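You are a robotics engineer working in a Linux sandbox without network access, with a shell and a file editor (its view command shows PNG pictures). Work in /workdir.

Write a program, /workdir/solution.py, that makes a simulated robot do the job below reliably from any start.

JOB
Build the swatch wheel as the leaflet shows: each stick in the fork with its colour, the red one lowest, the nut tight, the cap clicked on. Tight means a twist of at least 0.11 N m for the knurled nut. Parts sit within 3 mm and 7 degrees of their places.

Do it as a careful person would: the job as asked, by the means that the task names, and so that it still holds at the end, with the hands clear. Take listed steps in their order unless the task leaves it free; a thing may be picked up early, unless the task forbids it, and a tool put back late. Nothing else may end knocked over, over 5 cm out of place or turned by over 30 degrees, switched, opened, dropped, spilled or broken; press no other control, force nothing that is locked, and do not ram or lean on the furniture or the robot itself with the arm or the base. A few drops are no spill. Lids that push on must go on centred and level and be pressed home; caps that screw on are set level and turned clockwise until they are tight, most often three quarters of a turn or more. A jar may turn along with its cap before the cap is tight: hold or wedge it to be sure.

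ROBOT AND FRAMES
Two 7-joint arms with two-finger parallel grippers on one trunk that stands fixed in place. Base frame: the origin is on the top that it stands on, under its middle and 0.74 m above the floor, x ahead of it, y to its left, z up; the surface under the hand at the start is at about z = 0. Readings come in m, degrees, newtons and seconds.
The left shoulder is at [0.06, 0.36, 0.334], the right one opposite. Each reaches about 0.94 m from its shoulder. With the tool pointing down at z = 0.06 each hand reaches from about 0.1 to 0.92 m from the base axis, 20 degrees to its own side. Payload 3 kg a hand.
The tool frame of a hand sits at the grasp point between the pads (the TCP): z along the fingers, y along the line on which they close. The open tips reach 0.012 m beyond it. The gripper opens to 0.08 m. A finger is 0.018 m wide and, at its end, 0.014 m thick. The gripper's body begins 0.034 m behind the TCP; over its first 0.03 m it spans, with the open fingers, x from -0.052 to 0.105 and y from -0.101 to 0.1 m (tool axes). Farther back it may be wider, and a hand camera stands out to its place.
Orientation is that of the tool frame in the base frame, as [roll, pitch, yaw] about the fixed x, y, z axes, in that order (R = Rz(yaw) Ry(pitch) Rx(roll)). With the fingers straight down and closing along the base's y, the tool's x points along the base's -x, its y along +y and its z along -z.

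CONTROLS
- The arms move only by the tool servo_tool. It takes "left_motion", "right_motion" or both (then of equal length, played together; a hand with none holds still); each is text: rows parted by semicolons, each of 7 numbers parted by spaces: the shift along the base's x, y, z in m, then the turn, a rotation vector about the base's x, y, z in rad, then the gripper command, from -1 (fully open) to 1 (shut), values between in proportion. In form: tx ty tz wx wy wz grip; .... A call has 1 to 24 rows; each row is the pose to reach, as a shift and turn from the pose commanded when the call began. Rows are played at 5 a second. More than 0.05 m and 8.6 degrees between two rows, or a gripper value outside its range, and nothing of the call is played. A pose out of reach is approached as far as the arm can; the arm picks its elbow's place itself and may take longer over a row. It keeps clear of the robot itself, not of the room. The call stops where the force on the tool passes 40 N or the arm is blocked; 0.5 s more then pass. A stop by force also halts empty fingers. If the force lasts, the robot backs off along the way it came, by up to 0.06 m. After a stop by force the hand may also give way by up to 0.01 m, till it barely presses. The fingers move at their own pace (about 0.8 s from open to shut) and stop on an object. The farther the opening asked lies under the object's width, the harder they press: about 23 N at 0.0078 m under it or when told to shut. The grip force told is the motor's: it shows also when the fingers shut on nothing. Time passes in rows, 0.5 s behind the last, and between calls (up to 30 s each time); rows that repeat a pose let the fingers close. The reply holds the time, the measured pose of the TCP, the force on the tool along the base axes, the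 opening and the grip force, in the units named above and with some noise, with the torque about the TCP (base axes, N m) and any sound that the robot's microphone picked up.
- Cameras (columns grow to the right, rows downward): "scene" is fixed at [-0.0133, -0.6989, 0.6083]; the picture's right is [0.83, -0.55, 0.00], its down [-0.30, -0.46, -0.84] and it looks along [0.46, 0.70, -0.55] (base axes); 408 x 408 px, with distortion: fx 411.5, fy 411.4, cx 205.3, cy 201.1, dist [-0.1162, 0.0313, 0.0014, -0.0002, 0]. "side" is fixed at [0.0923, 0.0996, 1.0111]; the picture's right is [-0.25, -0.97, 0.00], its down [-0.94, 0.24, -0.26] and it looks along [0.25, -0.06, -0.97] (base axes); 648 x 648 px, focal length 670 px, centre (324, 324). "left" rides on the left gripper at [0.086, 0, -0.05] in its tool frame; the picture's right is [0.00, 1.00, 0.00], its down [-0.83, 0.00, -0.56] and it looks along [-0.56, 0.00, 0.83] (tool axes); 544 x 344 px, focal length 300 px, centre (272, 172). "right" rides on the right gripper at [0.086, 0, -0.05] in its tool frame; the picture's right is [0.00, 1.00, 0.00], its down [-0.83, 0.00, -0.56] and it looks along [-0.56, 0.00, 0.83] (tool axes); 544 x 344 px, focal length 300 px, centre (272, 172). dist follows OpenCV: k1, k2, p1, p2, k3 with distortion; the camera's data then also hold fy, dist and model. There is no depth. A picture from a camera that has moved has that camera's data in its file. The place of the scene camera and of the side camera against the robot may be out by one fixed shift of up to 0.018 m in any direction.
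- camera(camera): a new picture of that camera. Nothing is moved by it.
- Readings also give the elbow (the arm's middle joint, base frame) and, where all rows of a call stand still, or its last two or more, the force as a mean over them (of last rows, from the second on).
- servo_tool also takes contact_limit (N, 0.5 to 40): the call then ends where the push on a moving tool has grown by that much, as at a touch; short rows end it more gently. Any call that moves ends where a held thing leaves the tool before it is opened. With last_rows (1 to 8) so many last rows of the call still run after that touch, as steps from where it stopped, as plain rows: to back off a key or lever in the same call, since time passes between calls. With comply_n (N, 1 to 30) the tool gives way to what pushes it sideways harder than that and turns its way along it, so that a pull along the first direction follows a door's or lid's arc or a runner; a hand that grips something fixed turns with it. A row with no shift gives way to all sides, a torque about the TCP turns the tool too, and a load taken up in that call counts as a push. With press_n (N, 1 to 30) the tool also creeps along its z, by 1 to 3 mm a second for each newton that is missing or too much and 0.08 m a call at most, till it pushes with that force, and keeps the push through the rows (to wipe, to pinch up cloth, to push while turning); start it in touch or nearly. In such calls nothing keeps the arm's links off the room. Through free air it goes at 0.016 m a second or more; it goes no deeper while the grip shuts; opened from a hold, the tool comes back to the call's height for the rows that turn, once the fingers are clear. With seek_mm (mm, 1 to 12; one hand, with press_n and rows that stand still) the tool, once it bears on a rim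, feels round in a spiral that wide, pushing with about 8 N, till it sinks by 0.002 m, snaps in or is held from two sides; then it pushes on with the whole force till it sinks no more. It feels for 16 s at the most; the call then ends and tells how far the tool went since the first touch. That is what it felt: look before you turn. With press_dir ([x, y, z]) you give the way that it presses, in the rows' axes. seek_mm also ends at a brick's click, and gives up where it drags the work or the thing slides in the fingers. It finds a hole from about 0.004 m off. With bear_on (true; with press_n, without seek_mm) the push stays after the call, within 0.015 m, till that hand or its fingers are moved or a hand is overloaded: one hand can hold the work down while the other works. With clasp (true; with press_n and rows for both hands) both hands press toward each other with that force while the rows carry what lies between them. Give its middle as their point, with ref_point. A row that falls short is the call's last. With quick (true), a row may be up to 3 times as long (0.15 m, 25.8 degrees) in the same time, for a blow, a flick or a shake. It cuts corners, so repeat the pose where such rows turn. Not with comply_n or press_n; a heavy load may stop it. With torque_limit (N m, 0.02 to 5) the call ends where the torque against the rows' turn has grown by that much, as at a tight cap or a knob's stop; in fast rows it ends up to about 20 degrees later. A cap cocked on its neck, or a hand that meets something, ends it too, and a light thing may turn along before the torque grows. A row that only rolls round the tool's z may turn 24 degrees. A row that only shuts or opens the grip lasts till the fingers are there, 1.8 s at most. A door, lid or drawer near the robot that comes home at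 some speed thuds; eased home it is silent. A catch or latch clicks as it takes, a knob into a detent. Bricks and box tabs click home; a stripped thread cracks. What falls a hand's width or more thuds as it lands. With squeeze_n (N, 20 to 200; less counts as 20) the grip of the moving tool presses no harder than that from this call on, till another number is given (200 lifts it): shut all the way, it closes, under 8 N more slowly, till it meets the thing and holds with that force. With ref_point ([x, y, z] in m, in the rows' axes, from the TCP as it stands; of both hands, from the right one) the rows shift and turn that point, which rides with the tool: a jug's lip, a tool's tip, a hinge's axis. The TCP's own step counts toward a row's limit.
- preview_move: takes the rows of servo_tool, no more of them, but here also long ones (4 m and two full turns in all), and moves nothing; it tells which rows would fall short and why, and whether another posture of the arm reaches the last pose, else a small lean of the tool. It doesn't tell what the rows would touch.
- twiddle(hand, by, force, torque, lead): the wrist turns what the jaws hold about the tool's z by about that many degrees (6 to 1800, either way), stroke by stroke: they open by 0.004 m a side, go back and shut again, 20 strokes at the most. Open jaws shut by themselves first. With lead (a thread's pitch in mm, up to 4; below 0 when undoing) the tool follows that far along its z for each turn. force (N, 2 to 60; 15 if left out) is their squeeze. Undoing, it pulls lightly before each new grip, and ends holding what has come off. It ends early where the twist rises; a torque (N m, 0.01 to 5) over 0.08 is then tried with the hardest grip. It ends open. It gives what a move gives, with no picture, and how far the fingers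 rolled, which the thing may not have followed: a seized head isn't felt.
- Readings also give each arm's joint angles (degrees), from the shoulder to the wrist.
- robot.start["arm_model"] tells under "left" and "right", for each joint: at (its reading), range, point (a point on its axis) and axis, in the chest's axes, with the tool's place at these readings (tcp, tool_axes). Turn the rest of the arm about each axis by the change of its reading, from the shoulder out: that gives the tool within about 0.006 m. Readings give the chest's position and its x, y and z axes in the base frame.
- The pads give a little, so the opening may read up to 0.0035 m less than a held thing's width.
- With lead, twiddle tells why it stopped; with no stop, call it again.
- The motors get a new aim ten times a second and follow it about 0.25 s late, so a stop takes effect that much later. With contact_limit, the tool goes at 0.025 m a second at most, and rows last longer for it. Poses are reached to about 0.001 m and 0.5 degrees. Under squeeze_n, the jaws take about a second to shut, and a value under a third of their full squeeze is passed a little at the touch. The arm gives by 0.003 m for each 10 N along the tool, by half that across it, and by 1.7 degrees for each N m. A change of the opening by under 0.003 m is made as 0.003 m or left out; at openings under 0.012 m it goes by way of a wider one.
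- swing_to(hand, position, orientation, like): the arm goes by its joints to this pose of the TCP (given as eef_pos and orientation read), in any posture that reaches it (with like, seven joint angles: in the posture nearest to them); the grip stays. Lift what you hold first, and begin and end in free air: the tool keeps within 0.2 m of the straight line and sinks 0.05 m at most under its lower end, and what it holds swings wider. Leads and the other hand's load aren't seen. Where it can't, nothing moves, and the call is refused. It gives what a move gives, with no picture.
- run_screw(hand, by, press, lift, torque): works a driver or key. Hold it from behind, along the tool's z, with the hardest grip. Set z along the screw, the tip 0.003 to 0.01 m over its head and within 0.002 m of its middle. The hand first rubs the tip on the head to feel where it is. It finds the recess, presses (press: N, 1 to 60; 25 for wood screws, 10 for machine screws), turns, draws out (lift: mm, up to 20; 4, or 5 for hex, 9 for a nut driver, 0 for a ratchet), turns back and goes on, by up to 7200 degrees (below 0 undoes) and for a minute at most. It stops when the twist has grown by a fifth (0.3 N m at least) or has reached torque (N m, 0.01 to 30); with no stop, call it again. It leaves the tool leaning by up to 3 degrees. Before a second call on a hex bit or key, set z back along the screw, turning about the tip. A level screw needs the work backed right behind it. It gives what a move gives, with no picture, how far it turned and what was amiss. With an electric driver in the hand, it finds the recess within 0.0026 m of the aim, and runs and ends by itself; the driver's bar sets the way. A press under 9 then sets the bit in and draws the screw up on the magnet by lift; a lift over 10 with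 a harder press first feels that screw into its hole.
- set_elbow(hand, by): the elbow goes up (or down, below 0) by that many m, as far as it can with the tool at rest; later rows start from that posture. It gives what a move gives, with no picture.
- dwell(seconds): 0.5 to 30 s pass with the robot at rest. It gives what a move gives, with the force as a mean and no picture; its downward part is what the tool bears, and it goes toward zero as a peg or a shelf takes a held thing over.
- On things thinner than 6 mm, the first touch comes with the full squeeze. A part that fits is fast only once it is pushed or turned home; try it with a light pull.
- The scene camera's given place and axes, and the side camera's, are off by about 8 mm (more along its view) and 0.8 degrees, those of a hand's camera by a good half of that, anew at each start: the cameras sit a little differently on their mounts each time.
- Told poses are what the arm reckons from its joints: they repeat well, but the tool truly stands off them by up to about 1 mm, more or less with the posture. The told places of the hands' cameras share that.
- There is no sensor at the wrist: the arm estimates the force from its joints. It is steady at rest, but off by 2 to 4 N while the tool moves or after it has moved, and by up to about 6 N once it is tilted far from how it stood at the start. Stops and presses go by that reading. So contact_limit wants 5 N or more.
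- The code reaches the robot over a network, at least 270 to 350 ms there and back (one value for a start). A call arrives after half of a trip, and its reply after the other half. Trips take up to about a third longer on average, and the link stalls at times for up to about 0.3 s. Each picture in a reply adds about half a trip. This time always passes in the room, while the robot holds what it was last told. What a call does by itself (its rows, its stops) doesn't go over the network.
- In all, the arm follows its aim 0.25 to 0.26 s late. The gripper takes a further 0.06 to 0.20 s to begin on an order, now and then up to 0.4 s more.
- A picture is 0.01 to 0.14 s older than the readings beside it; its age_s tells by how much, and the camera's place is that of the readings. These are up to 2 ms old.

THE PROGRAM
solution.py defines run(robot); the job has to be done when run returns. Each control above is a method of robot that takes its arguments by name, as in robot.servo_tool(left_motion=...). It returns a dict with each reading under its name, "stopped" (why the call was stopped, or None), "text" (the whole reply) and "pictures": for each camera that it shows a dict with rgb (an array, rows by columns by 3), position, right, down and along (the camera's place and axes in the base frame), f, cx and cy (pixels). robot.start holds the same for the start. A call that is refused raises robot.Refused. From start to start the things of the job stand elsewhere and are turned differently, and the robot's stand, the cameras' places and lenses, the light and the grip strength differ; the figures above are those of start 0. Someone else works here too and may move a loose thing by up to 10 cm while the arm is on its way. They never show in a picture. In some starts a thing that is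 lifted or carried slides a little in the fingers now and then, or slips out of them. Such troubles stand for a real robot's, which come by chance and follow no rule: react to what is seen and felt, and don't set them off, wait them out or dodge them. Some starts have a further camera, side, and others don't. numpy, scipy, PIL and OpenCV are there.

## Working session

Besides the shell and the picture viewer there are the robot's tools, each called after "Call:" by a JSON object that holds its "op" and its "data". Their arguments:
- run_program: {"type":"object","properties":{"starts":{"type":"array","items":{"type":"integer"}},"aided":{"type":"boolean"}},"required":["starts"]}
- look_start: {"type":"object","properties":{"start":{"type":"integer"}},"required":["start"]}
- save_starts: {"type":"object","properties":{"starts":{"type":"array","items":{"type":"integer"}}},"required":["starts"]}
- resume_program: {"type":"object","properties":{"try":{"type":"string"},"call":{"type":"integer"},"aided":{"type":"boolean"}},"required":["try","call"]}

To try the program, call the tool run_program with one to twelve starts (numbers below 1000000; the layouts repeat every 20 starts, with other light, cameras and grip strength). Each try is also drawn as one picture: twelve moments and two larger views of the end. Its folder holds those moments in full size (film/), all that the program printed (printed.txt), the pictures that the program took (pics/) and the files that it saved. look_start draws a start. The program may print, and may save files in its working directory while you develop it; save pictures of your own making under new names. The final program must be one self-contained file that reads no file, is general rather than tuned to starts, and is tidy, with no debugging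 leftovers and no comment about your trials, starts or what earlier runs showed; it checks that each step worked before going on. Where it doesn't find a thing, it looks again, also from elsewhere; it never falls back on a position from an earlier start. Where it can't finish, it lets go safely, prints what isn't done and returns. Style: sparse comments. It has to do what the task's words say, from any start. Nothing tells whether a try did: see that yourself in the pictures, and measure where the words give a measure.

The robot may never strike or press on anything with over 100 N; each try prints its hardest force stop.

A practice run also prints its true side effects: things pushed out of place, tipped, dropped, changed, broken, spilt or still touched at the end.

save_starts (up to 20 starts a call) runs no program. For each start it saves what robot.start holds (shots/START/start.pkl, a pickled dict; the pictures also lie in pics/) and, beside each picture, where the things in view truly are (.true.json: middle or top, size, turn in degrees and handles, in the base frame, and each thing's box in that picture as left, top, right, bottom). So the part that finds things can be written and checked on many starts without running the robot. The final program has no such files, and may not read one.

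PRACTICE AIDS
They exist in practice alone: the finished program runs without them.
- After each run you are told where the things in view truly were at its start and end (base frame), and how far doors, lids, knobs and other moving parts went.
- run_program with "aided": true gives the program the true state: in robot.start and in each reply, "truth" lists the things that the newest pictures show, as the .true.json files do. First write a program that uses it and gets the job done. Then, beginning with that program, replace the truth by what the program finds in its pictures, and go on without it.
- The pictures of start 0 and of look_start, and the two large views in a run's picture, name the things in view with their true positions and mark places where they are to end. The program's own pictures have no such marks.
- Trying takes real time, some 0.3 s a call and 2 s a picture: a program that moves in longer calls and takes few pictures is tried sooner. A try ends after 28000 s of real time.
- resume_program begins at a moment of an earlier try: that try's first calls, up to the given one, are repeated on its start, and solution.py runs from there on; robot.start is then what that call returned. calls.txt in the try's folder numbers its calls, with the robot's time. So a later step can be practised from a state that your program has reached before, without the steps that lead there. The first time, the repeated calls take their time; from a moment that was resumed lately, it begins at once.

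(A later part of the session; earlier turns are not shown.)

Call:
{"op": "run_program", "data": {"starts": [240,241,242,243,244,245,246,247,248,249], "aided": false}}

```text
start 240: the program ran to its end; ended at 1311 s after 610 calls; force stops 0; side effects: none; picture: runs/061_start240/film.png
truly, at the start (base frame, m): hub collar middle [0.474, 0.249, 0.006], turned -8.0 degrees; red display stick middle [0.335, 0.25, 0.018], turned 21.0 degrees; orange display stick middle [0.39, -0.196, 0.018], turned -2.0 degrees; yellow display stick middle [0.301, 0.34, 0.018], turned 21.0 degrees; green display stick middle [0.357, 0.19, 0.018], turned 21.0 degrees; teal display stick middle [0.388, -0.26, 0.018], turned -2.0 degrees; blue display stick middle [0.324, 0.28, 0.018], turned 21.0 degrees; purple display stick middle [0.392, -0.164, 0.018], turned -2.0 degrees; pink display stick middle [0.385, -0.324, 0.018], turned -2.0 degrees; white display stick middle [0.346, 0.22, 0.018], turned 21.0 degrees; beige display stick middle [0.389, -0.228, 0.018], turned -2.0 degrees; brown display stick middle [0.312, 0.31, 0.018], turned 21.0 degrees; grey display stick middle [0.368, 0.16, 0.018], turned 21.0 degrees; black display stick middle [0.386, -0.292, 0.018], turned -2.0 degrees; hub washer middle [0.139, 0.234, 0.004], turned 62.0 degrees; knurled nut middle [0.35, -0.38, 0.006], turned -147.0 degrees
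truly, at the end (base frame, m): hub collar middle [0.318, 0.0, 0.018], turned -23.0 degrees; red display stick middle [0.262, 0.0, 0.026], turned 180.0 degrees; orange display stick middle [0.269, 0.025, 0.028], turned 153.0 degrees; yellow display stick middle [0.286, 0.046, 0.03], turned 125.0 degrees; green display stick middle [0.31, 0.055, 0.032], turned 98.0 degrees; teal display stick middle [0.337, 0.052, 0.034], turned 70.0 degrees; blue display stick middle [0.359, 0.037, 0.037], turned 42.0 degrees; purple display stick middle [0.371, 0.013, 0.039], turned 14.0 degrees; pink display stick middle [0.372, -0.012, 0.041], turned -14.0 degrees; white display stick middle [0.359, -0.036, 0.043], turned -41.0 degrees; beige display stick middle [0.337, -0.052, 0.045], turned -69.0 degrees; brown display stick middle [0.311, -0.055, 0.047], turned -96.0 degrees; grey display stick middle [0.286, -0.045, 0.049], turned -124.0 degrees; black display stick middle [0.269, -0.026, 0.051], turned -152.0 degrees; hub washer middle [0.318, 0.001, 0.053], turned -155.0 degrees; knurled nut middle [0.318, 0.0, 0.065], turned 66.0 degrees
The swatch wheel is built.

start 241: the program ran to its end; ended at 1292 s after 659 calls; force stops 1, the hardest at 40 N; side effects: none; picture: runs/061_start241/film.png
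truly, at the start (base frame, m): hub collar middle [0.236, -0.119, 0.006], turned 27.0 degrees; red display stick middle [0.463, 0.165, 0.018], turned 22.0 degrees; orange display stick middle [0.343, -0.275, 0.018], turned 18.0 degrees; yellow display stick middle [0.427, 0.254, 0.018], turned 22.0 degrees; green display stick middle [0.487, 0.106, 0.018], turned 22.0 degrees; teal display stick middle [0.363, -0.336, 0.018], turned 18.0 degrees; blue display stick middle [0.451, 0.194, 0.018], turned 22.0 degrees; purple display stick middle [0.333, -0.245, 0.018], turned 18.0 degrees; pink display stick middle [0.383, -0.397, 0.018], turned 18.0 degrees; white display stick middle [0.475, 0.135, 0.018], turned 22.0 degrees; beige display stick middle [0.353, -0.306, 0.018], turned 18.0 degrees; brown display stick middle [0.439, 0.224, 0.018], turned 22.0 degrees; grey display stick middle [0.499, 0.076, 0.018], turned 22.0 degrees; black display stick middle [0.373, -0.367, 0.018], turned 18.0 degrees; hub washer middle [0.176, -0.021, 0.004], turned -4.0 degrees; knurled nut middle [0.222, -0.423, 0.006], turned -29.0 degrees
truly, at the end (base frame, m): hub collar middle [0.369, -0.1, 0.018], turned 22.0 degrees; red display stick middle [0.313, -0.099, 0.026], turned -180.0 degrees; orange display stick middle [0.32, -0.074, 0.028], turned 152.0 degrees; yellow display stick middle [0.338, -0.054, 0.03], turned 124.0 degrees; green display stick middle [0.362, -0.044, 0.032], turned 97.0 degrees; teal display stick middle [0.388, -0.048, 0.034], turned 69.0 degrees; blue display stick middle [0.41, -0.062, 0.037], turned 42.0 degrees; purple display stick middle [0.422, -0.086, 0.039], turned 14.0 degrees; pink display stick middle [0.422, -0.113, 0.041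], turned -14.0 degrees; white display stick middle [0.41, -0.136, 0.043], turned -42.0 degrees; beige display stick middle [0.389, -0.151, 0.045], turned -69.0 degrees; brown display stick middle [0.362, -0.154, 0.047], turned -97.0 degrees; grey display stick middle [0.337, -0.146, 0.049], turned -124.0 degrees; black display stick middle [0.32, -0.125, 0.051], turned -152.0 degrees; hub washer middle [0.369, -0.099, 0.053], turned -144.0 degrees; knurled nut middle [0.369, -0.1, 0.065], turned 22.0 degrees
Setback: the left arm was stopped on its way: stopped (left hand): the held thing left the tool; the commanded pose is now the measured one
The swatch wheel is built.

start 242: the program ran to its end; ended at 1371 s after 670 calls; force stops 1, the hardest at 40 N; side effects: none; picture: runs/061_start242/film.png
truly, at the start (base frame, m): hub collar middle [0.174, 0.031, 0.006], turned -66.0 degrees; red display stick middle [0.465, 0.118, 0.018], turned 12.0 degrees; orange display stick middle [0.333, -0.348, 0.018], turned 5.0 degrees; yellow display stick middle [0.444, 0.211, 0.018], turned 12.0 degrees; green display stick middle [0.479, 0.055, 0.018], turned 12.0 degrees; teal display stick middle [0.338, -0.412, 0.018], turned 5.0 degrees; blue display stick middle [0.458, 0.149, 0.018], turned 12.0 degrees; purple display stick middle [0.331, -0.316, 0.018], turned 5.0 degrees; pink display stick middle [0.343, -0.475, 0.018], turned 5.0 degrees; white display stick middle [0.472, 0.087, 0.018], turned 12.0 degrees; beige display stick middle [0.336, -0.38, 0.018], turned 5.0 degrees; brown display stick middle [0.451, 0.18, 0.018], turned 12.0 degrees; grey display stick middle [0.486, 0.024, 0.018], turned 12.0 degrees; black display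 stick middle [0.341, -0.443, 0.018], turned 5.0 degrees; hub washer middle [0.194, -0.154, 0.004], turned -155.0 degrees; knurled nut middle [0.266, -0.012, 0.006], turned -91.0 degrees
truly, at the end (base frame, m): hub collar middle [0.32, -0.149, 0.018], turned 64.0 degrees; red display stick middle [0.264, -0.149, 0.026], turned 180.0 degrees; orange display stick middle [0.271, -0.122, 0.028], turned 152.0 degrees; yellow display stick middle [0.289, -0.103, 0.03], turned 124.0 degrees; green display stick middle [0.314, -0.093, 0.032], turned 97.0 degrees; teal display stick middle [0.34, -0.096, 0.034], turned 69.0 degrees; blue display stick middle [0.362, -0.111, 0.037], turned 41.0 degrees; purple display stick middle [0.374, -0.135, 0.039], turned 14.0 degrees; pink display stick middle [0.374, -0.162, 0.041], turned -14.0 degrees; white display stick middle [0.361, -0.185, 0.043], turned -41.0 degrees; beige display stick middle [0.339, -0.201, 0.045], turned -69.0 degrees; brown display stick middle [0.313, -0.204, 0.047], turned -97.0 degrees; grey display stick middle [0.289, -0.194, 0.049], turned -125.0 degrees; black display stick middle [0.27, -0.174, 0.051], turned -153.0 degrees; hub washer middle [0.32, -0.148, 0.053], turned 25.0 degrees; knurled nut middle [0.32, -0.149, 0.065], turned -112.0 degrees
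The swatch wheel is built.

start 243: the program ran to its end; ended at 1697 s after 822 calls; force stops 0; side effects: none; picture: runs/061_start243/film.png
truly, at the start (base frame, m): hub collar middle [0.25, -0.134, 0.006], turned -179.0 degrees; red display stick middle [0.271, 0.242, 0.018], turned 20.0 degrees; orange display stick middle [0.399, -0.235, 0.018], turned -13.0 degrees; yellow display stick middle [0.238, 0.332, 0.018], turned 20.0 degrees; green display stick middle [0.293, 0.182, 0.018], turned 20.0 degrees; teal display stick middle [0.384, -0.298, 0.018], turned -13.0 degrees; blue display stick middle [0.26, 0.272, 0.018], turned 20.0 degrees; purple display stick middle [0.406, -0.204, 0.018], turned -13.0 degrees; pink display stick middle [0.369, -0.36, 0.018], turned -13.0 degrees; white display stick middle [0.282, 0.212, 0.018], turned 20.0 degrees; beige display stick middle [0.391, -0.267, 0.018], turned -13.0 degrees; brown display stick middle [0.249, 0.302, 0.018], turned 20.0 degrees; grey display stick middle [0.304, 0.152, 0.018], turned 20.0 degrees; black display stick middle [0.376, -0.329, 0.018], turned -13.0 degrees; hub washer middle [0.511, 0.346, 0.004], turned 82.0 degrees; knurled nut middle [0.332, -0.489, 0.006], turned 78.0 degrees
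truly, at the end (base frame, m): hub collar middle [0.37, -0.06, 0.018], turned -173.0 degrees; red display stick middle [0.314, -0.067, 0.026], turned -172.0 degrees; orange display stick middle [0.318, -0.04, 0.028], turned 159.0 degrees; yellow display stick middle [0.333, -0.018, 0.03], turned 131.0 degrees; green display stick middle [0.356, -0.006, 0.032], turned 105.0 degrees; teal display stick middle [0.383, -0.006, 0.034], turned 77.0 degrees; blue display stick middle [0.407, -0.017, 0.037], turned 49.0 degrees; purple display stick middle [0.421, -0.039, 0.039], turned 21.0 degrees; pink display stick middle [0.425, -0.065, 0.041], turned -7.0 degrees; white display stick middle [0.416, -0.09, 0.043], turned -34.0 degrees; beige display stick middle [0.396, -0.108, 0.045], turned -62.0 degrees; brown display stick middle [0.37, -0.115, 0.047], turned -90.0 degrees; grey display stick middle [0.344, -0.108, 0.049], turned -118.0 degrees; black display stick middle [0.324, -0.091, 0.051], turned -146.0 degrees; hub washer middle [0.37, -0.06, 0.053], turned 88.0 degrees; knurled nut middle [0.37, -0.06, 0.065], turned 164.0 degrees
Setback: the nut is not where it was
Setback: the right arm was stopped on its way: stopped (right hand): the held thing left the tool; the commanded pose is now the measured one
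Setback: the cap is not where it was
Setback: the fingers missed the cap
Setback: the cap cannot be reached
Setback: the right hand did not get through: stopped in row 5 (right hand): the force on the tool changed by as much as was asked; the commanded pose now lies on the row's line, as far along as the tool got
Setback: the left hand did not get through: stopped in row 5 (left hand): the force on the tool changed by as much as was asked; the commanded pose now lies on the row's line, as far along as the tool got
Setback: the right hand did not get through: stopped in row 6 (right hand): the force on the tool changed by as much as was asked; the commanded pose now lies on the row's line, as far along as the tool got
Not done: fit the cap, click the cap on.

start 244: the program ran to its end; ended at 1281 s after 629 calls; force stops 0; side effects: none; picture: runs/061_start244/film.png
truly, at the start (base frame, m): hub collar middle [0.193, -0.135, 0.006], turned 107.0 degrees; red display stick middle [0.314, 0.178, 0.018], turned -16.0 degrees; orange display stick middle [0.284, -0.283, 0.018], turned 33.0 degrees; yellow display stick middle [0.341, 0.271, 0.018], turned -16.0 degrees; green display stick middle [0.296, 0.117, 0.018], turned -16.0 degrees; teal display stick middle [0.319, -0.336, 0.018], turned 33.0 degrees; blue display stick middle [0.323, 0.209, 0.018], turned -16.0 degrees; purple display stick middle [0.267, -0.256, 0.018], turned 33.0 degrees; pink display stick middle [0.354, -0.39, 0.018], turned 33.0 degrees; white display stick middle [0.305, 0.148, 0.018], turned -16.0 degrees; beige display stick middle [0.301, -0.309, 0.018], turned 33.0 degrees; brown display stick middle [0.332, 0.24, 0.018], turned -16.0 degrees;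 grey display stick middle [0.287, 0.086, 0.018], turned -16.0 degrees; black display stick middle [0.336, -0.363, 0.018], turned 33.0 degrees; hub washer middle [0.114, -0.025, 0.004], turned -163.0 degrees; knurled nut middle [0.452, -0.068, 0.006], turned 48.0 degrees
truly, at the end (base frame, m): hub collar middle [0.32, -0.05, 0.018], turned 86.0 degrees; red display stick middle [0.264, -0.05, 0.026], turned 180.0 degrees; orange display stick middle [0.27, -0.024, 0.028], turned 152.0 degrees; yellow display stick middle [0.288, -0.004, 0.03], turned 125.0 degrees; green display stick middle [0.313, 0.005, 0.032], turned 97.0 degrees; teal display stick middle [0.339, 0.002, 0.034], turned 69.0 degrees; blue display stick middle [0.361, -0.013, 0.036], turned 41.0 degrees; purple display stick middle [0.374, -0.037, 0.039], turned 14.0 degrees; pink display stick middle [0.373, -0.064, 0.041], turned -14.0 degrees; white display stick middle [0.361, -0.087, 0.043], turned -41.0 degrees; beige display stick middle [0.339, -0.102, 0.045], turned -69.0 degrees; brown display stick middle [0.313, -0.105, 0.047], turned -97.0 degrees; grey display stick middle [0.288, -0.096, 0.049], turned -124.0 degrees; black display stick middle [0.271, -0.076, 0.051], turned -152.0 degrees; hub washer middle [0.32, -0.05, 0.053], turned 102.0 degrees; knurled nut middle [0.32, -0.05, 0.065], turned 158.0 degrees
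Setback: the nut slipped out of the fingers
Setback: the cap is not where it was
The swatch wheel is built.

start 245: the program ran to its end; ended at 1188 s after 581 calls; force stops 0; side effects: none; picture: runs/061_start245/film.png
truly, at the start (base frame, m): hub collar middle [0.46, -0.089, 0.006], turned 56.0 degrees; red display stick middle [0.334, 0.181, 0.018], turned 24.0 degrees; orange display stick middle [0.245, -0.308, 0.018], turned -4.0 degrees; yellow display stick middle [0.295, 0.269, 0.018], turned 24.0 degrees; green display stick middle [0.359, 0.122, 0.018], turned 24.0 degrees; teal display stick middle [0.24, -0.372, 0.018], turned -4.0 degrees; blue display stick middle [0.321, 0.21, 0.018], turned 24.0 degrees; purple display stick middle [0.247, -0.276, 0.018], turned -4.0 degrees; pink display stick middle [0.236, -0.436, 0.018], turned -4.0 degrees; white display stick middle [0.347, 0.151, 0.018], turned 24.0 degrees; beige display stick middle [0.243, -0.34, 0.018], turned -4.0 degrees; brown display stick middle [0.308, 0.239, 0.018], turned 24.0 degrees; grey display stick middle [0.372, 0.093, 0.018], turned 24.0 degrees; black display stick middle [0.238, -0.404, 0.018], turned -4.0 degrees; hub washer middle [0.165, 0.086, 0.004], turned -136.0 degrees; knurled nut middle [0.392, -0.278, 0.006], turned -94.0 degrees
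truly, at the end (base frame, m): hub collar middle [0.316, -0.1, 0.018], turned 51.0 degrees; red display stick middle [0.261, -0.1, 0.026], turned -180.0 degrees; orange display stick middle [0.267, -0.074, 0.028], turned 152.0 degrees; yellow display stick middle [0.285, -0.054, 0.03], turned 125.0 degrees; green display stick middle [0.31, -0.045, 0.032], turned 97.0 degrees; teal display stick middle [0.336, -0.047, 0.034], turned 69.0 degrees; blue display stick middle [0.358, -0.063, 0.037], turned 42.0 degrees; purple display stick middle [0.37, -0.086, 0.039], turned 14.0 degrees; pink display stick middle [0.37, -0.113, 0.041], turned -13.0 degrees; white display stick middle [0.357, -0.137, 0.043], turned -41.0 degrees; beige display stick middle [0.336, -0.152, 0.045], turned -69.0 degrees; brown display stick middle [0.31, -0.155, 0.047], turned -97.0 degrees; grey display stick middle [0.284, -0.145, 0.049], turned -125.0 degrees; black display stick middle [0.267, -0.126, 0.051], turned -152.0 degrees; hub washer middle [0.316, -0.099, 0.053], turned -136.0 degrees; knurled nut middle [0.316, -0.1, 0.065], turned -79.0 degrees
Setback: the collar is not where it was
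The swatch wheel is built.

start 246: the program ran to its end; ended at 1161 s after 560 calls; force stops 0; side effects: none; picture: runs/061_start246/film.png
truly, at the start (base frame, m): hub collar middle [0.249, 0.167, 0.006], turned -23.0 degrees; red display stick middle [0.379, 0.124, 0.018], turned -3.0 degrees; orange display stick middle [0.434, -0.328, 0.018], turned -7.0 degrees; yellow display stick middle [0.384, 0.22, 0.018], turned -3.0 degrees; green display stick middle [0.375, 0.06, 0.018], turned -3.0 degrees; teal display stick middle [0.426, -0.392, 0.018], turned -7.0 degrees; blue display stick middle [0.381, 0.156, 0.018], turned -3.0 degrees; purple display stick middle [0.438, -0.297, 0.018], turned -7.0 degrees; pink display stick middle [0.418, -0.455, 0.018], turned -7.0 degrees; white display stick middle [0.377, 0.092, 0.018], turned -3.0 degrees; beige display stick middle [0.43, -0.36, 0.018], turned -7.0 degrees; brown display stick middle [0.382, 0.188, 0.018], turned -3.0 degrees; grey display stick middle [0.373, 0.028, 0.018], turned -3.0 degrees; black display stick middle [0.422, -0.424, 0.018], turned -7.0 degrees; hub washer middle [0.482, 0.081, 0.004], turned 11.0 degrees; knurled nut middle [0.51, -0.184, 0.006], turned 100.0 degrees
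truly, at the end (base frame, m): hub collar middle [0.369, -0.149, 0.018], turned -23.0 degrees; red display stick middle [0.314, -0.15, 0.026], turned -179.0 degrees; orange display stick middle [0.32, -0.124, 0.028], turned 153.0 degrees; yellow display stick middle [0.338, -0.104, 0.03], turned 125.0 degrees; green display stick middle [0.363, -0.095, 0.032], turned 97.0 degrees; teal display stick middle [0.389, -0.098, 0.034], turned 69.0 degrees; blue display stick middle [0.411, -0.112, 0.037], turned 42.0 degrees; purple display stick middle [0.423, -0.136, 0.039], turned 14.0 degrees; pink display stick middle [0.423, -0.162, 0.041], turned -13.0 degrees; white display stick middle [0.411, -0.186, 0.043], turned -41.0 degrees; beige display stick middle [0.389, -0.201, 0.045], turned -69.0 degrees; brown display stick middle [0.362, -0.204, 0.047], turned -97.0 degrees; grey display stick middle [0.337, -0.195, 0.049], turned -125.0 degrees; black display stick middle [0.32, -0.175, 0.051], turned -152.0 degrees; hub washer middle [0.369, -0.149, 0.053], turned -129.0 degrees; knurled nut middle [0.369, -0.15, 0.065], turned -170.0 degrees
The swatch wheel is built.

start 247: the program ran to its end; ended at 2127 s after 894 calls; force stops 0; side effects: none; picture: runs/061_start247/film.png
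truly, at the start (base frame, m): hub collar middle [0.169, 0.027, 0.006], turned 69.0 degrees; red display stick middle [0.326, 0.165, 0.018], turned -16.0 degrees; orange display stick middle [0.338, -0.36, 0.018], turned 4.0 degrees; yellow display stick middle [0.353, 0.257, 0.018], turned -16.0 degrees; green display stick middle [0.308, 0.104, 0.018], turned -16.0 degrees; teal display stick middle [0.342, -0.424, 0.018], turned 4.0 degrees; blue display stick middle [0.335, 0.196, 0.018], turned -16.0 degrees; purple display stick middle [0.336, -0.328, 0.018], turned 4.0 degrees; pink display stick middle [0.347, -0.487, 0.018], turned 4.0 degrees; white display stick middle [0.317, 0.134, 0.018], turned -16.0 degrees; beige display stick middle [0.34, -0.392, 0.018], turned 4.0 degrees; brown display stick middle [0.344, 0.226, 0.018], turned -16.0 degrees; grey display stick middle [0.299, 0.073, 0.018], turned -16.0 degrees; black display stick middle [0.345, -0.455, 0.018], turned 4.0 degrees; hub washer middle [0.113, -0.038, 0.004], turned 21.0 degrees; knurled nut middle [0.137, -0.214, 0.006], turned -65.0 degrees
truly, at the end (base frame, m): hub collar middle [0.32, -0.15, 0.018], turned 14.0 degrees; red display stick middle [0.265, -0.15, 0.026], turned 180.0 degrees; orange display stick middle [0.271, -0.124, 0.028], turned 152.0 degrees; yellow display stick middle [0.288, -0.104, 0.031], turned 124.0 degrees; green display stick middle [0.314, -0.094, 0.033], turned 96.0 degrees; teal display stick middle [0.34, -0.098, 0.035], turned 69.0 degrees; blue display stick middle [0.362, -0.113, 0.037], turned 42.0 degrees; purple display stick middle [0.374, -0.137, 0.039], turned 14.0 degrees; pink display stick middle [0.374, -0.163, 0.041],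 turned -14.0 degrees; white display stick middle [0.361, -0.186, 0.043], turned -41.0 degrees; beige display stick middle [0.34, -0.202, 0.045], turned -69.0 degrees; brown display stick middle [0.314, -0.205, 0.047], turned -97.0 degrees; grey display stick middle [0.288, -0.196, 0.049], turned -125.0 degrees; black display stick middle [0.299, -0.07, 0.027], turned -125.0 degrees; hub washer middle [0.18, -0.06, 0.004], turned 97.0 degrees; knurled nut middle [0.57, -0.391, 0.006], turned 125.0 degrees
Setback: the collar is not where it was
Setback: the left arm was stopped on its way: stopped (left hand): the held thing left the tool; the commanded pose is now the measured one
Setback: the black stick slipped out of the fingers
Setback: the black stick is nowhere to be seen
Setback: the black stick is nowhere to be seen
Setback: the black stick is nowhere to be seen
Setback: the black stick is nowhere to be seen
Setback: the black stick is nowhere to be seen
Not done: fit the black stick, fit the washer, fit the nut, tighten the nut, fit the cap, click the cap on.

start 248: the program ran to its end; ended at 1329 s after 636 calls; force stops 0; side effects: none; picture: runs/061_start248/film.png
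truly, at the start (base frame, m): hub collar middle [0.171, 0.263, 0.006], turned -121.0 degrees; red display stick middle [0.336, 0.183, 0.018], turned 14.0 degrees; orange display stick middle [0.442, -0.264, 0.018], turned 29.0 degrees; yellow display stick middle [0.313, 0.276, 0.018], turned 14.0 degrees; green display stick middle [0.351, 0.121, 0.018], turned 14.0 degrees; teal display stick middle [0.473, -0.32, 0.018], turned 29.0 degrees; blue display stick middle [0.329, 0.214, 0.018], turned 14.0 degrees; purple display stick middle [0.426, -0.236, 0.018], turned 29.0 degrees; pink display stick middle [0.504, -0.376, 0.018], turned 29.0 degrees; white display stick middle [0.344, 0.152, 0.018], turned 14.0 degrees; beige display stick middle [0.457, -0.292, 0.018], turned 29.0 degrees; brown display stick middle [0.321, 0.245, 0.018], turned 14.0 degrees; grey display stick middle [0.359, 0.09, 0.018], turned 14.0 degrees; black display stick middle [0.488, -0.348, 0.018], turned 29.0 degrees; hub washer middle [0.455, 0.395, 0.004], turned -67.0 degrees; knurled nut middle [0.12, -0.241, 0.006], turned 142.0 degrees
truly, at the end (base frame, m): hub collar middle [0.371, -0.05, 0.018], turned -96.0 degrees; red display stick middle [0.316, -0.049, 0.026], turned 180.0 degrees; orange display stick middle [0.322, -0.024, 0.028], turned 152.0 degrees; yellow display stick middle [0.339, -0.004, 0.03], turned 124.0 degrees; green display stick middle [0.365, 0.006, 0.032], turned 96.0 degrees; teal display stick middle [0.391, 0.003, 0.034], turned 69.0 degrees; blue display stick middle [0.413, -0.013, 0.037], turned 42.0 degrees; purple display stick middle [0.425, -0.036, 0.039], turned 14.0 degrees; pink display stick middle [0.425, -0.063, 0.041],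 turned -14.0 degrees; white display stick middle [0.413, -0.086, 0.043], turned -41.0 degrees; beige display stick middle [0.391, -0.102, 0.045], turned -69.0 degrees; brown display stick middle [0.364, -0.105, 0.047], turned -97.0 degrees; grey display stick middle [0.339, -0.095, 0.049], turned -125.0 degrees; black display stick middle [0.322, -0.075, 0.051], turned -152.0 degrees; hub washer middle [0.371, -0.049, 0.053], turned -67.0 degrees; knurled nut middle [0.371, -0.05, 0.065], turned 56.0 degrees
The swatch wheel is built.

start 249: the program ran to its end; ended at 1344 s after 660 calls; force stops 1, the hardest at 40 N; side effects: none; picture: runs/061_start249/film.png
truly, at the start (base frame, m): hub collar middle [0.274, 0.086, 0.006], turned 69.0 degrees; red display stick middle [0.415, 0.181, 0.018], turned 13.0 degrees; orange display stick middle [0.3, -0.264, 0.018], turned -1.0 degrees; yellow display stick middle [0.394, 0.274, 0.018], turned 13.0 degrees; green display stick middle [0.43, 0.118, 0.018], turned 13.0 degrees; teal display stick middle [0.299, -0.328, 0.018], turned -1.0 degrees; blue display stick middle [0.408, 0.212, 0.018], turned 13.0 degrees; purple display stick middle [0.301, -0.232, 0.018], turned -1.0 degrees; pink display stick middle [0.298, -0.392, 0.018], turned -1.0 degrees; white display stick middle [0.422, 0.15, 0.018], turned 13.0 degrees; beige display stick middle [0.3, -0.296, 0.018], turned -1.0 degrees; brown display stick middle [0.401, 0.243, 0.018], turned 13.0 degrees; grey display stick middle [0.437, 0.087, 0.018], turned 13.0 degrees; black display stick middle [0.298, -0.36, 0.018], turned -1.0 degrees; hub washer middle [0.292, 0.195, 0.004], turned -16.0 degrees; knurled nut middle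 [0.48, -0.27, 0.006], turned 149.0 degrees
truly, at the end (base frame, m): hub collar middle [0.319, -0.1, 0.018], turned 69.0 degrees; red display stick middle [0.263, -0.101, 0.026], turned -180.0 degrees; orange display stick middle [0.27, -0.075, 0.028], turned 153.0 degrees; yellow display stick middle [0.287, -0.055, 0.03], turned 125.0 degrees; green display stick middle [0.312, -0.045, 0.032], turned 97.0 degrees; teal display stick middle [0.339, -0.048, 0.034], turned 69.0 degrees; blue display stick middle [0.361, -0.063, 0.037], turned 42.0 degrees; purple display stick middle [0.373, -0.086, 0.039], turned 14.0 degrees; pink display stick middle [0.373, -0.113, 0.041], turned -13.0 degrees; white display stick middle [0.361, -0.137, 0.043], turned -42.0 degrees; beige display stick middle [0.339, -0.153, 0.045], turned -69.0 degrees; brown display stick middle [0.312, -0.155, 0.047], turned -97.0 degrees; grey display stick middle [0.288, -0.145, 0.049], turned -124.0 degrees; black display stick middle [0.27, -0.126, 0.051], turned -152.0 degrees; hub washer middle [0.319, -0.1, 0.053], turned 145.0 degrees; knurled nut middle [0.319, -0.1, 0.065], turned -115.0 degrees
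Setback: the right arm was stopped on its way: stopped (right hand): the held thing left the tool; the commanded pose is now the measured one
The swatch wheel is built.
```

```bash
cd /workdir; md5sum solution.py dev/final_v11.py; wc -l src/*.py; ls runs | tail -12; cat runs/061_start243/printed.txt | tail -50; cat runs/061_start247/printed.txt | tail -40
```

```text
1f695de524bcede82dded2e974dcfa03  solution.py
1f695de524bcede82dded2e974dcfa03  dev/final_v11.py
  109 src/1_head.py
  176 src/2_view.py
  399 src/3_things.py
  362 src/4_arm.py
  350 src/5_look.py
  228 src/6_plan.py
  381 src/7_job.py
 2005 total
059_start224
060_start224
061_start240
061_start241
061_start242
061_start243
061_start244
061_start245
061_start246
061_start247
061_start248
061_start249
Setback: the nut is not where it was
Setback: the right arm was stopped on its way: stopped (right hand): the held thing left the tool; the commanded pose is now the measured one
Setback: the cap is not where it was
Setback: the fingers missed the cap
Setback: the cap cannot be reached
Setback: the right hand did not get through: stopped in row 5 (right hand): the force on the tool changed by as much as was asked; the commanded pose now lies on the row's line, as far along as the tool got
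Setback: the left hand did not get through: stopped in row 5 (left hand): the force on the tool changed by as much as was asked; the commanded pose now lies on the row's line, as far along as the tool got
Setback: the right hand did not get through: stopped in row 6 (right hand): the force on the tool changed by as much as was asked; the commanded pose now lies on the row's line, as far along as the tool got
Not done: fit the cap, click the cap on.
Setback: the collar is not where it was
Setback: the left arm was stopped on its way: stopped (left hand): the held thing left the tool; the commanded pose is now the measured one
Setback: the black stick slipped out of the fingers
Setback: the black stick is nowhere to be seen
Setback: the black stick is nowhere to be seen
Setback: the black stick is nowhere to be seen
Setback: the black stick is nowhere to be seen
Setback: the black stick is nowhere to be seen
Not done: fit the black stick, fit the washer, fit the nut, tighten the nut, fit the cap, click the cap on.
```

```bash
cd /workdir; ls runs/061_start243 runs/061_start243/pics | head -80
```

```text
runs/061_start243:
calls.txt
film
film.png
pics
printed.txt
solution.py

runs/061_start243/pics:
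000_left.json
000_left.png
000_right.json
000_right.png
000_scene.json
000_scene.png
000_side.json
000_side.png
007_left.json
007_left.png
012_right.json
012_right.png
017_left.json
017_left.png
022_right.json
022_right.png
026_right.json
026_right.png
029_right.json
029_right.png
033_right.json
033_right.png
037_right.json
037_right.png
041_right.json
041_right.png
044_right.json
044_right.png
048_right.json
048_right.png
056_left.json
056_left.png
060_left.json
060_left.png
063_left.json
063_left.png
067_left.json
067_left.png
071_left.json
071_left.png
075_left.json
075_left.png
078_left.json
078_left.png
085_right.json
085_right.png
090_left.json
090_left.png
094_left.json
094_left.png
096_left.json
096_left.png
115_right.json
115_right.png
117_right.json
117_right.png
122_right.json
122_right.png
125_right.json
125_right.png
130_right.json
130_right.png
134_right.json
134_right.png
140_right.json
140_right.png
142_right.json
142_right.png
157_right.json
157_right.png
165_left.json
```

```bash
cd /workdir; cat src/1_head.py src/2_view.py
```

```text
"""Builds the swatch wheel: collar, thirteen sticks, washer, nut and cap."""
import itertools
from collections import Counter, namedtuple
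from functools import partial

import cv2
import numpy as np
from scipy.optimize import least_squares, linear_sum_assignment
from scipy.spatial.transform import Rotation

# Lengths are in m and angles in degrees. Poses are 4 x 4 matrices in the robot's base frame.
COLOURS = {
    'red': (.82, .20, .21), 'orange': (1.05, .58, .26), 'yellow': (1.01, .91, .27),
    'green': (.37, .77, .55), 'teal': (.19, .57, .61), 'blue': (.28, .46, .90),
    'purple': (.60, .39, .87), 'pink': (1.0, .61, .79), 'white': (1.0, 1.04, 1.06),
    'beige': (.89, .78, .61), 'brown': (.46, .32, .26), 'grey': (.46, .49, .54),
    'black': (.19, .19, .20)}
ORDER = list(COLOURS)
PARTS = ['collar'] + ORDER + ['washer', 'nut', 'cap']
TABLE_TINT = np.array([0.84, 1.02, 1.17])

PLATE_TOP, PLATE_R, DOT_CIRCLE, DOT_R = 0.0122, 0.0901, 0.078, 0.0088
PIN_TOP, FORK_R, FORK_STEP = 0.0793, 0.065, 360 / 13
STICK_T, STICK_W, RING_R, HOLE_R, TIP_END = 0.002, 0.0111, 0.007, 0.00315, 0.119
STICK_MIDDLE = (0.055, 0, 0)
TABLE_LEVEL, RACK_LEVEL, FIRST_LEVEL, RAILS = 0.001, 0.017, 0.025, (0.014, 0.075)
PROFILES = {  # (radius, z) from the bottom up
    'collar': [(0.009, 0.0005), (0.009, 0.012)], 'washer': [(0.013, 0.0004), (0.013, 0.008)],
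    'nut': [(0.0125, 0.0038), (0.0125, 0.012)], 'cap': [(0.0077, 0.0002), (0.0077, 0.0147), (0.004, 0.02)]}
RADIUS = {kind: profile[0][0] for kind, profile in PROFILES.items()}
HEIGHT = {kind: profile[-1][1] for kind, profile in PROFILES.items()}
HOME_LEVEL = {'collar': 0.012, 'washer': 0.0495, 'nut': 0.059, 'cap': 0.0723}
LET_GO_LEVEL = {'collar': 0.034, 'washer': 0.0505, 'nut': 0.0629, 'cap': 0.0723}
DOWN_LEVEL = {'collar': 0.015, 'washer': 0.056, 'nut': 0.0655, 'cap': 0.0757}  # any higher, it is stuck on the pin
BLOB_LEVEL = 0.009  # about the height at which a loose part shows
PITCH, STROKE = 0.0008, 140
TIGHT = 0.17  # N m: what the job asks, and a margin for the arm's own error
LEAFLET_W, LEAFLET_DEPTH, LEAFLET_H = 0.43, 0.14, 0.28
FINGER_TIP, EMPTY = 0.012, 0.0004


def shift(x=0.0, y=0.0, z=0.0):
    T = np.eye(4)
    T[:3, 3] = x, y, z
    return T


def spin(vector):
    T = np.eye(4)
    T[:3, :3] = cv2.Rodrigues(np.asarray(vector, float))[0]
    return T


def turn(axis, degrees):
    return spin(np.eye(3)['xyz'.index(axis)] * np.radians(degrees))


def placed(point, yaw=0.0):
    return shift(*point) @ turn('z', yaw)


def pointing_down(lean=0.0):
    """Tool axes with the camera toward -x; a positive lean tips the hand toward +x."""
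    return turn('y', 180 + lean)


def nudged(T, step):
    return T @ shift(*step[:3]) @ spin(step[3:6])


def rotvec(T):
    return Rotation.from_matrix(T[:3, :3]).as_rotvec()


def yaw_of(T):
    return np.degrees(np.arctan2(T[1, 0], T[0, 0]))


def apply(T, points):
    return np.asarray(points, float) @ T[:3, :3].T + T[:3, 3]


def length(v):
    return np.linalg.norm(v, axis=-1)


def apart(A, B):
    return float(length(A[:2, 3] - B[:2, 3]))


def wrap(degrees):
    return (degrees + 180) % 360 - 180


def grid(*axes):
    return np.array(list(itertools.product(*axes)), float)


def title(name):
    return name + ' stick' if name in COLOURS else name


inv = np.linalg.inv


class Trouble(Exception):
    """A step did not work out; it may be tried again."""


class View:
    """A picture of a hand camera, with the tool's pose at that moment."""

    def __init__(self, picture, arm):
        self.arm, self.tool, self.width = arm, arm.pose.copy(), arm.width
        self.rgb = np.asarray(picture['rgb'], np.float32)
        self.focal = np.array([picture['f'], picture.get('fy') or picture['f']], float)
        self.centre = np.array([picture['cx'], picture['cy']], float) - 0.5
        self.dist = np.array(picture['dist'] if picture.get('dist') is not None else np.zeros(5), float)

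    @property
    def camera(self):
        return self.tool @ self.arm.mount

    @property
    def eye(self):
        return self.camera[:3, 3]

    def eye_in(self, T):
        return apply(inv(T), self.eye)

    def at_level(self, point, z):
        """The point of that level which shows in the same pixel."""
        return self.eye + (point - self.eye) * (self.eye[2] - z) / (self.eye[2] - point[2])

    def project(self, points):
        P = apply(inv(self.camera), points)
        xy = np.clip(P[..., :2] / np.maximum(P[..., 2:], 1e-3), -20, 20)
        if self.dist.any():
            k1, k2, p1, p2, k3 = self.dist
            r2 = np.minimum((xy ** 2).sum(-1, keepdims=True), 1.5)
            xy = xy * (1 + r2 * (k1 + r2 * (k2 + r2 * k3)) + 2 * (xy @ [[p2], [p1]])) + r2 * [p2, p1]
        return xy * self.focal + self.centre

    def image(self, blur=0.0):
        """The picture with the camera's colour cast taken out."""
        rgb = self.rgb * self.arm.gains
        return cv2.GaussianBlur(rgb, (0, 0), blur) if blur > 0.3 else rgb

    def open_area(self):
        """1 where the fingers are not in the way."""
        mask = np.ones(self.rgb.shape[:2], np.float32)
        w = self.width / 2
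        for side in (-1, 1):
            corners = np.vstack([grid((-0.0105, 0.0105), (w - 0.0005, w + 0.016), [0.013]),
                                 grid((-0.012, 0.012), (w - 0.0005, w + 0.034), [-0.035])])
            uv = self.project(apply(self.tool, corners * [1, side, 1]))
            hull = cv2.convexHull(uv.round().astype(np.int32))
            cv2.fillConvexPoly(mask, hull, 0)
            cv2.polylines(mask, [hull], True, 0, self.arm.finger_margin)
        mask[:3] = mask[-3:] = mask[:, :3] = mask[:, -3:] = 0
        return mask

    def colours(self, points, blur=0.0):
        """The colours at these points, and whether they are in sight."""
        uv = self.project(points)
        return sample(self.image(blur), uv), sample(self.open_area(), uv) > 0.5

    def plan(self, z, cell):
        """The picture laid out on the level z: its points, their colours and which are in sight."""
        axis = self.camera[:3, 2]
        height = self.eye[2] - z
        middle = self.eye[:2] + axis[:2] * height / max(-axis[2], 0.5)
        low = np.maximum(middle - 1.4 * height, (-0.15, -0.72))
        high = np.minimum(middle + 1.4 * height, (0.85, 0.82))
        x, y = np.meshgrid(np.arange(low[0], high[0], cell), np.arange(low[1], high[1], cell), indexing='ij')
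        points = np.stack([x, y, np.full_like(x, z)], -1)
        return (points,) + self.colours(points, 0.4 * cell * self.focal[0] / height)


def sample(image, uv):
    flat = uv.reshape(-1, 2).astype(np.float32)
    rows = np.zeros((len(flat) // 1024 + 1, 1024, 2), np.float32)
    rows.reshape(-1, 2)[:len(flat)] = flat
    values = cv2.remap(image, rows, None, cv2.INTER_LINEAR).reshape(-1, *image.shape[2:])
    return values[:len(flat)].reshape(uv.shape[:-1] + image.shape[2:])


# An outline is an array of rows: a point, the edge's direction (anticlockwise as seen), and a
# sign that is 1 where the inside is lighter, -1 where it is darker and 0 where either may be.
def circle(radius, z, sign=0, count=40, centre=(0, 0)):
    a = (np.arange(count) + 0.5) * 2 * np.pi / count
    c, s, zero = np.cos(a), np.sin(a), np.zeros(count)
    return np.c_[centre[0] + radius * c, centre[1] + radius * s, zero + z, -s, c, zero, zero + sign]


def rim(radius, low, high, eye, sign=0, count=40, bore=False):
    """The edge of a flat disc, or of a bore in it, as it shows against what lies behind."""
    rows = circle(radius, high, sign, count)
    facing = ((eye - rows[:, :3])[:, :2] * rows[:, :2]).sum(1) > 0
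    rows[facing != bore, 2] = low
    return rows


def silhouette(profile, eye, count=80):
    """The outline of a convex turned body, given by (radius, z) pairs."""
    P = np.vstack([circle(r, z, count=48)[:, :3] for r, z in profile])
    back = eye / length(eye)
    u = np.cross((0.3, 0.5, 0.01), back)
    flat = (P - eye) @ np.c_[u, np.cross(back, u)] / ((eye - P) @ back)[:, None]
    hull = cv2.convexHull((flat * 1e3).astype(np.float32), returnPoints=False)[:, 0]
    steps, spans = (np.roll(a[hull], -1, 0) - a[hull] for a in (P, flat))
    run = np.r_[0, np.cumsum(length(spans))]
    at = (np.arange(count) + 0.5) * run[-1] / count
    i = np.searchsorted(run, at) - 1
    part = ((at - run[i]) / (run[i + 1] - run[i]))[:, None]
    return np.c_[P[hull][i] + part * steps[i], steps[i] / length(steps[i])[:, None], np.zeros(count)]


def image_edges(view, T, outline):
    """Pixels and outward unit normals of an outline in the picture."""
    uv = view.project(apply(T, outline[:, :3]))
    along = view.project(apply(T, outline[:, :3] + 1e-4 * outline[:, 3:6])) - uv
    return uv, along[:, ::-1] * [-1, 1] / np.maximum(length(along), 1e-9)[:, None]


def contrast(step, sign):
    """A step of colour as one number. Without a sign, hue counts for more than shade."""
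    light = step.mean(-1)
    return np.where(sign == 0, np.hypot(0.6 * light, 1.4 * length(step - light[..., None])), sign * light)


def outline_scores(view, outline, poses, blur=0.8):
    """How well the picture shows the outline at each of these poses, from 0 to 1."""
    image, clear = view.image(blur), view.open_area()
    normal = image_edges(view, poses[len(poses) // 2], outline)[1] * (0.6 + blur)
    poses = np.asarray(poses)
    uv = view.project(np.einsum('nij,mj->nmi', poses[:, :3, :3], outline[:, :3]) + poses[:, None, :3, 3])
    step = np.log((sample(image, uv - normal) + 25) / (sample(image, uv + normal) + 25))
    return (np.tanh(contrast(step, outline[:, 6]) / 0.2) * sample(clear, uv)).mean(1)


def find_edges(view, T, outline, reach):
    """The rows of an outline that are in sight, their normals, the edge's place along these, and how clear it is."""
    uv, normal = image_edges(view, T, outline)
    seen = sample(view.open_area(), uv) > 0.5
    outline, uv, normal, image = outline[seen], uv[seen], normal[seen], view.image(0.6)
    steps = np.arange(-reach - 1, reach + 1.1, 0.5)
    spots = uv[:, None] + steps[:, None] * normal[:, None]
    beside = normal[:, None, ::-1] * [0.8, -0.8]
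    profile = sum(sample(image, spots + k * beside) for k in (-1, 0, 1)) / 3
    slope = contrast(profile[:, :-2] - profile[:, 2:], outline[:, 6:])
    left, mid, right = slope[:, :-2], slope[:, 1:-1], slope[:, 2:]
    peaks = np.where((mid >= left) & (mid > right), mid, 0)
    best = (peaks * np.exp(-(steps[2:-2] / reach) ** 2)).argmax(1)
    left, mid, right, peak = (a[np.arange(len(best)), best] for a in (left, mid, right, peaks))
    offset = steps[2:-2][best] + 0.25 * np.clip((right - left) / np.maximum(2 * mid - left - right, 1e-6), -1, 1)
    dimness = np.clip(120 / (profile.mean((1, 2)) + 20), 1, 1.6)
    return outline, normal, (uv * normal).sum(1) + offset, np.clip((peak * dimness - 1.5) / 6, 0, 1)


def fit_outline(views, outline_from, start, spread, reaches=(4, 3, 2, 1.5)):
    """Fits a pose to the pictures' edges, in ever narrower searches (pixels).

    outline_from takes the eye in the thing's frame. Gives the pose and the share of the outline in sight that was met.
    """
    def misses(x):
        T, glow = nudged(start, x * scale), x[6] * scale[6]
        return np.concatenate([(view.project(apply(T, outline[:, :3])) * normal).sum(1) + outline[:, 6] * glow - target
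                               for view, (outline, normal, target, _) in zip(views, edges)])

    scale, x = np.r_[spread[:3], np.radians(spread[3:]), 0.3], np.zeros(7)
    for reach in reaches:
        pose = nudged(start, x * scale)
        edges = [find_edges(view, pose, outline_from(view.eye_in(pose)), reach) for view in views]
        trust, tolerance = np.concatenate([e[3] for e in edges]), max(0.35, 0.2 * reach)
        if len(trust) < 8:
            return pose, 0.0
        for _ in range(4):
            miss = misses(x)
            J = np.array([misses(x + 1e-3 * e) - miss for e in np.eye(7)]).T / 1e-3
            weight = trust / (1 + (miss / tolerance) ** 2) / (2 * tolerance) ** 2
            x = x - np.linalg.solve(J.T @ (J * weight[:, None]) + np.eye(7), J.T @ (weight * miss) + x)
    return nudged(start, x * scale), float((trust * (abs(misses(x)) < 0.9)).mean())
```

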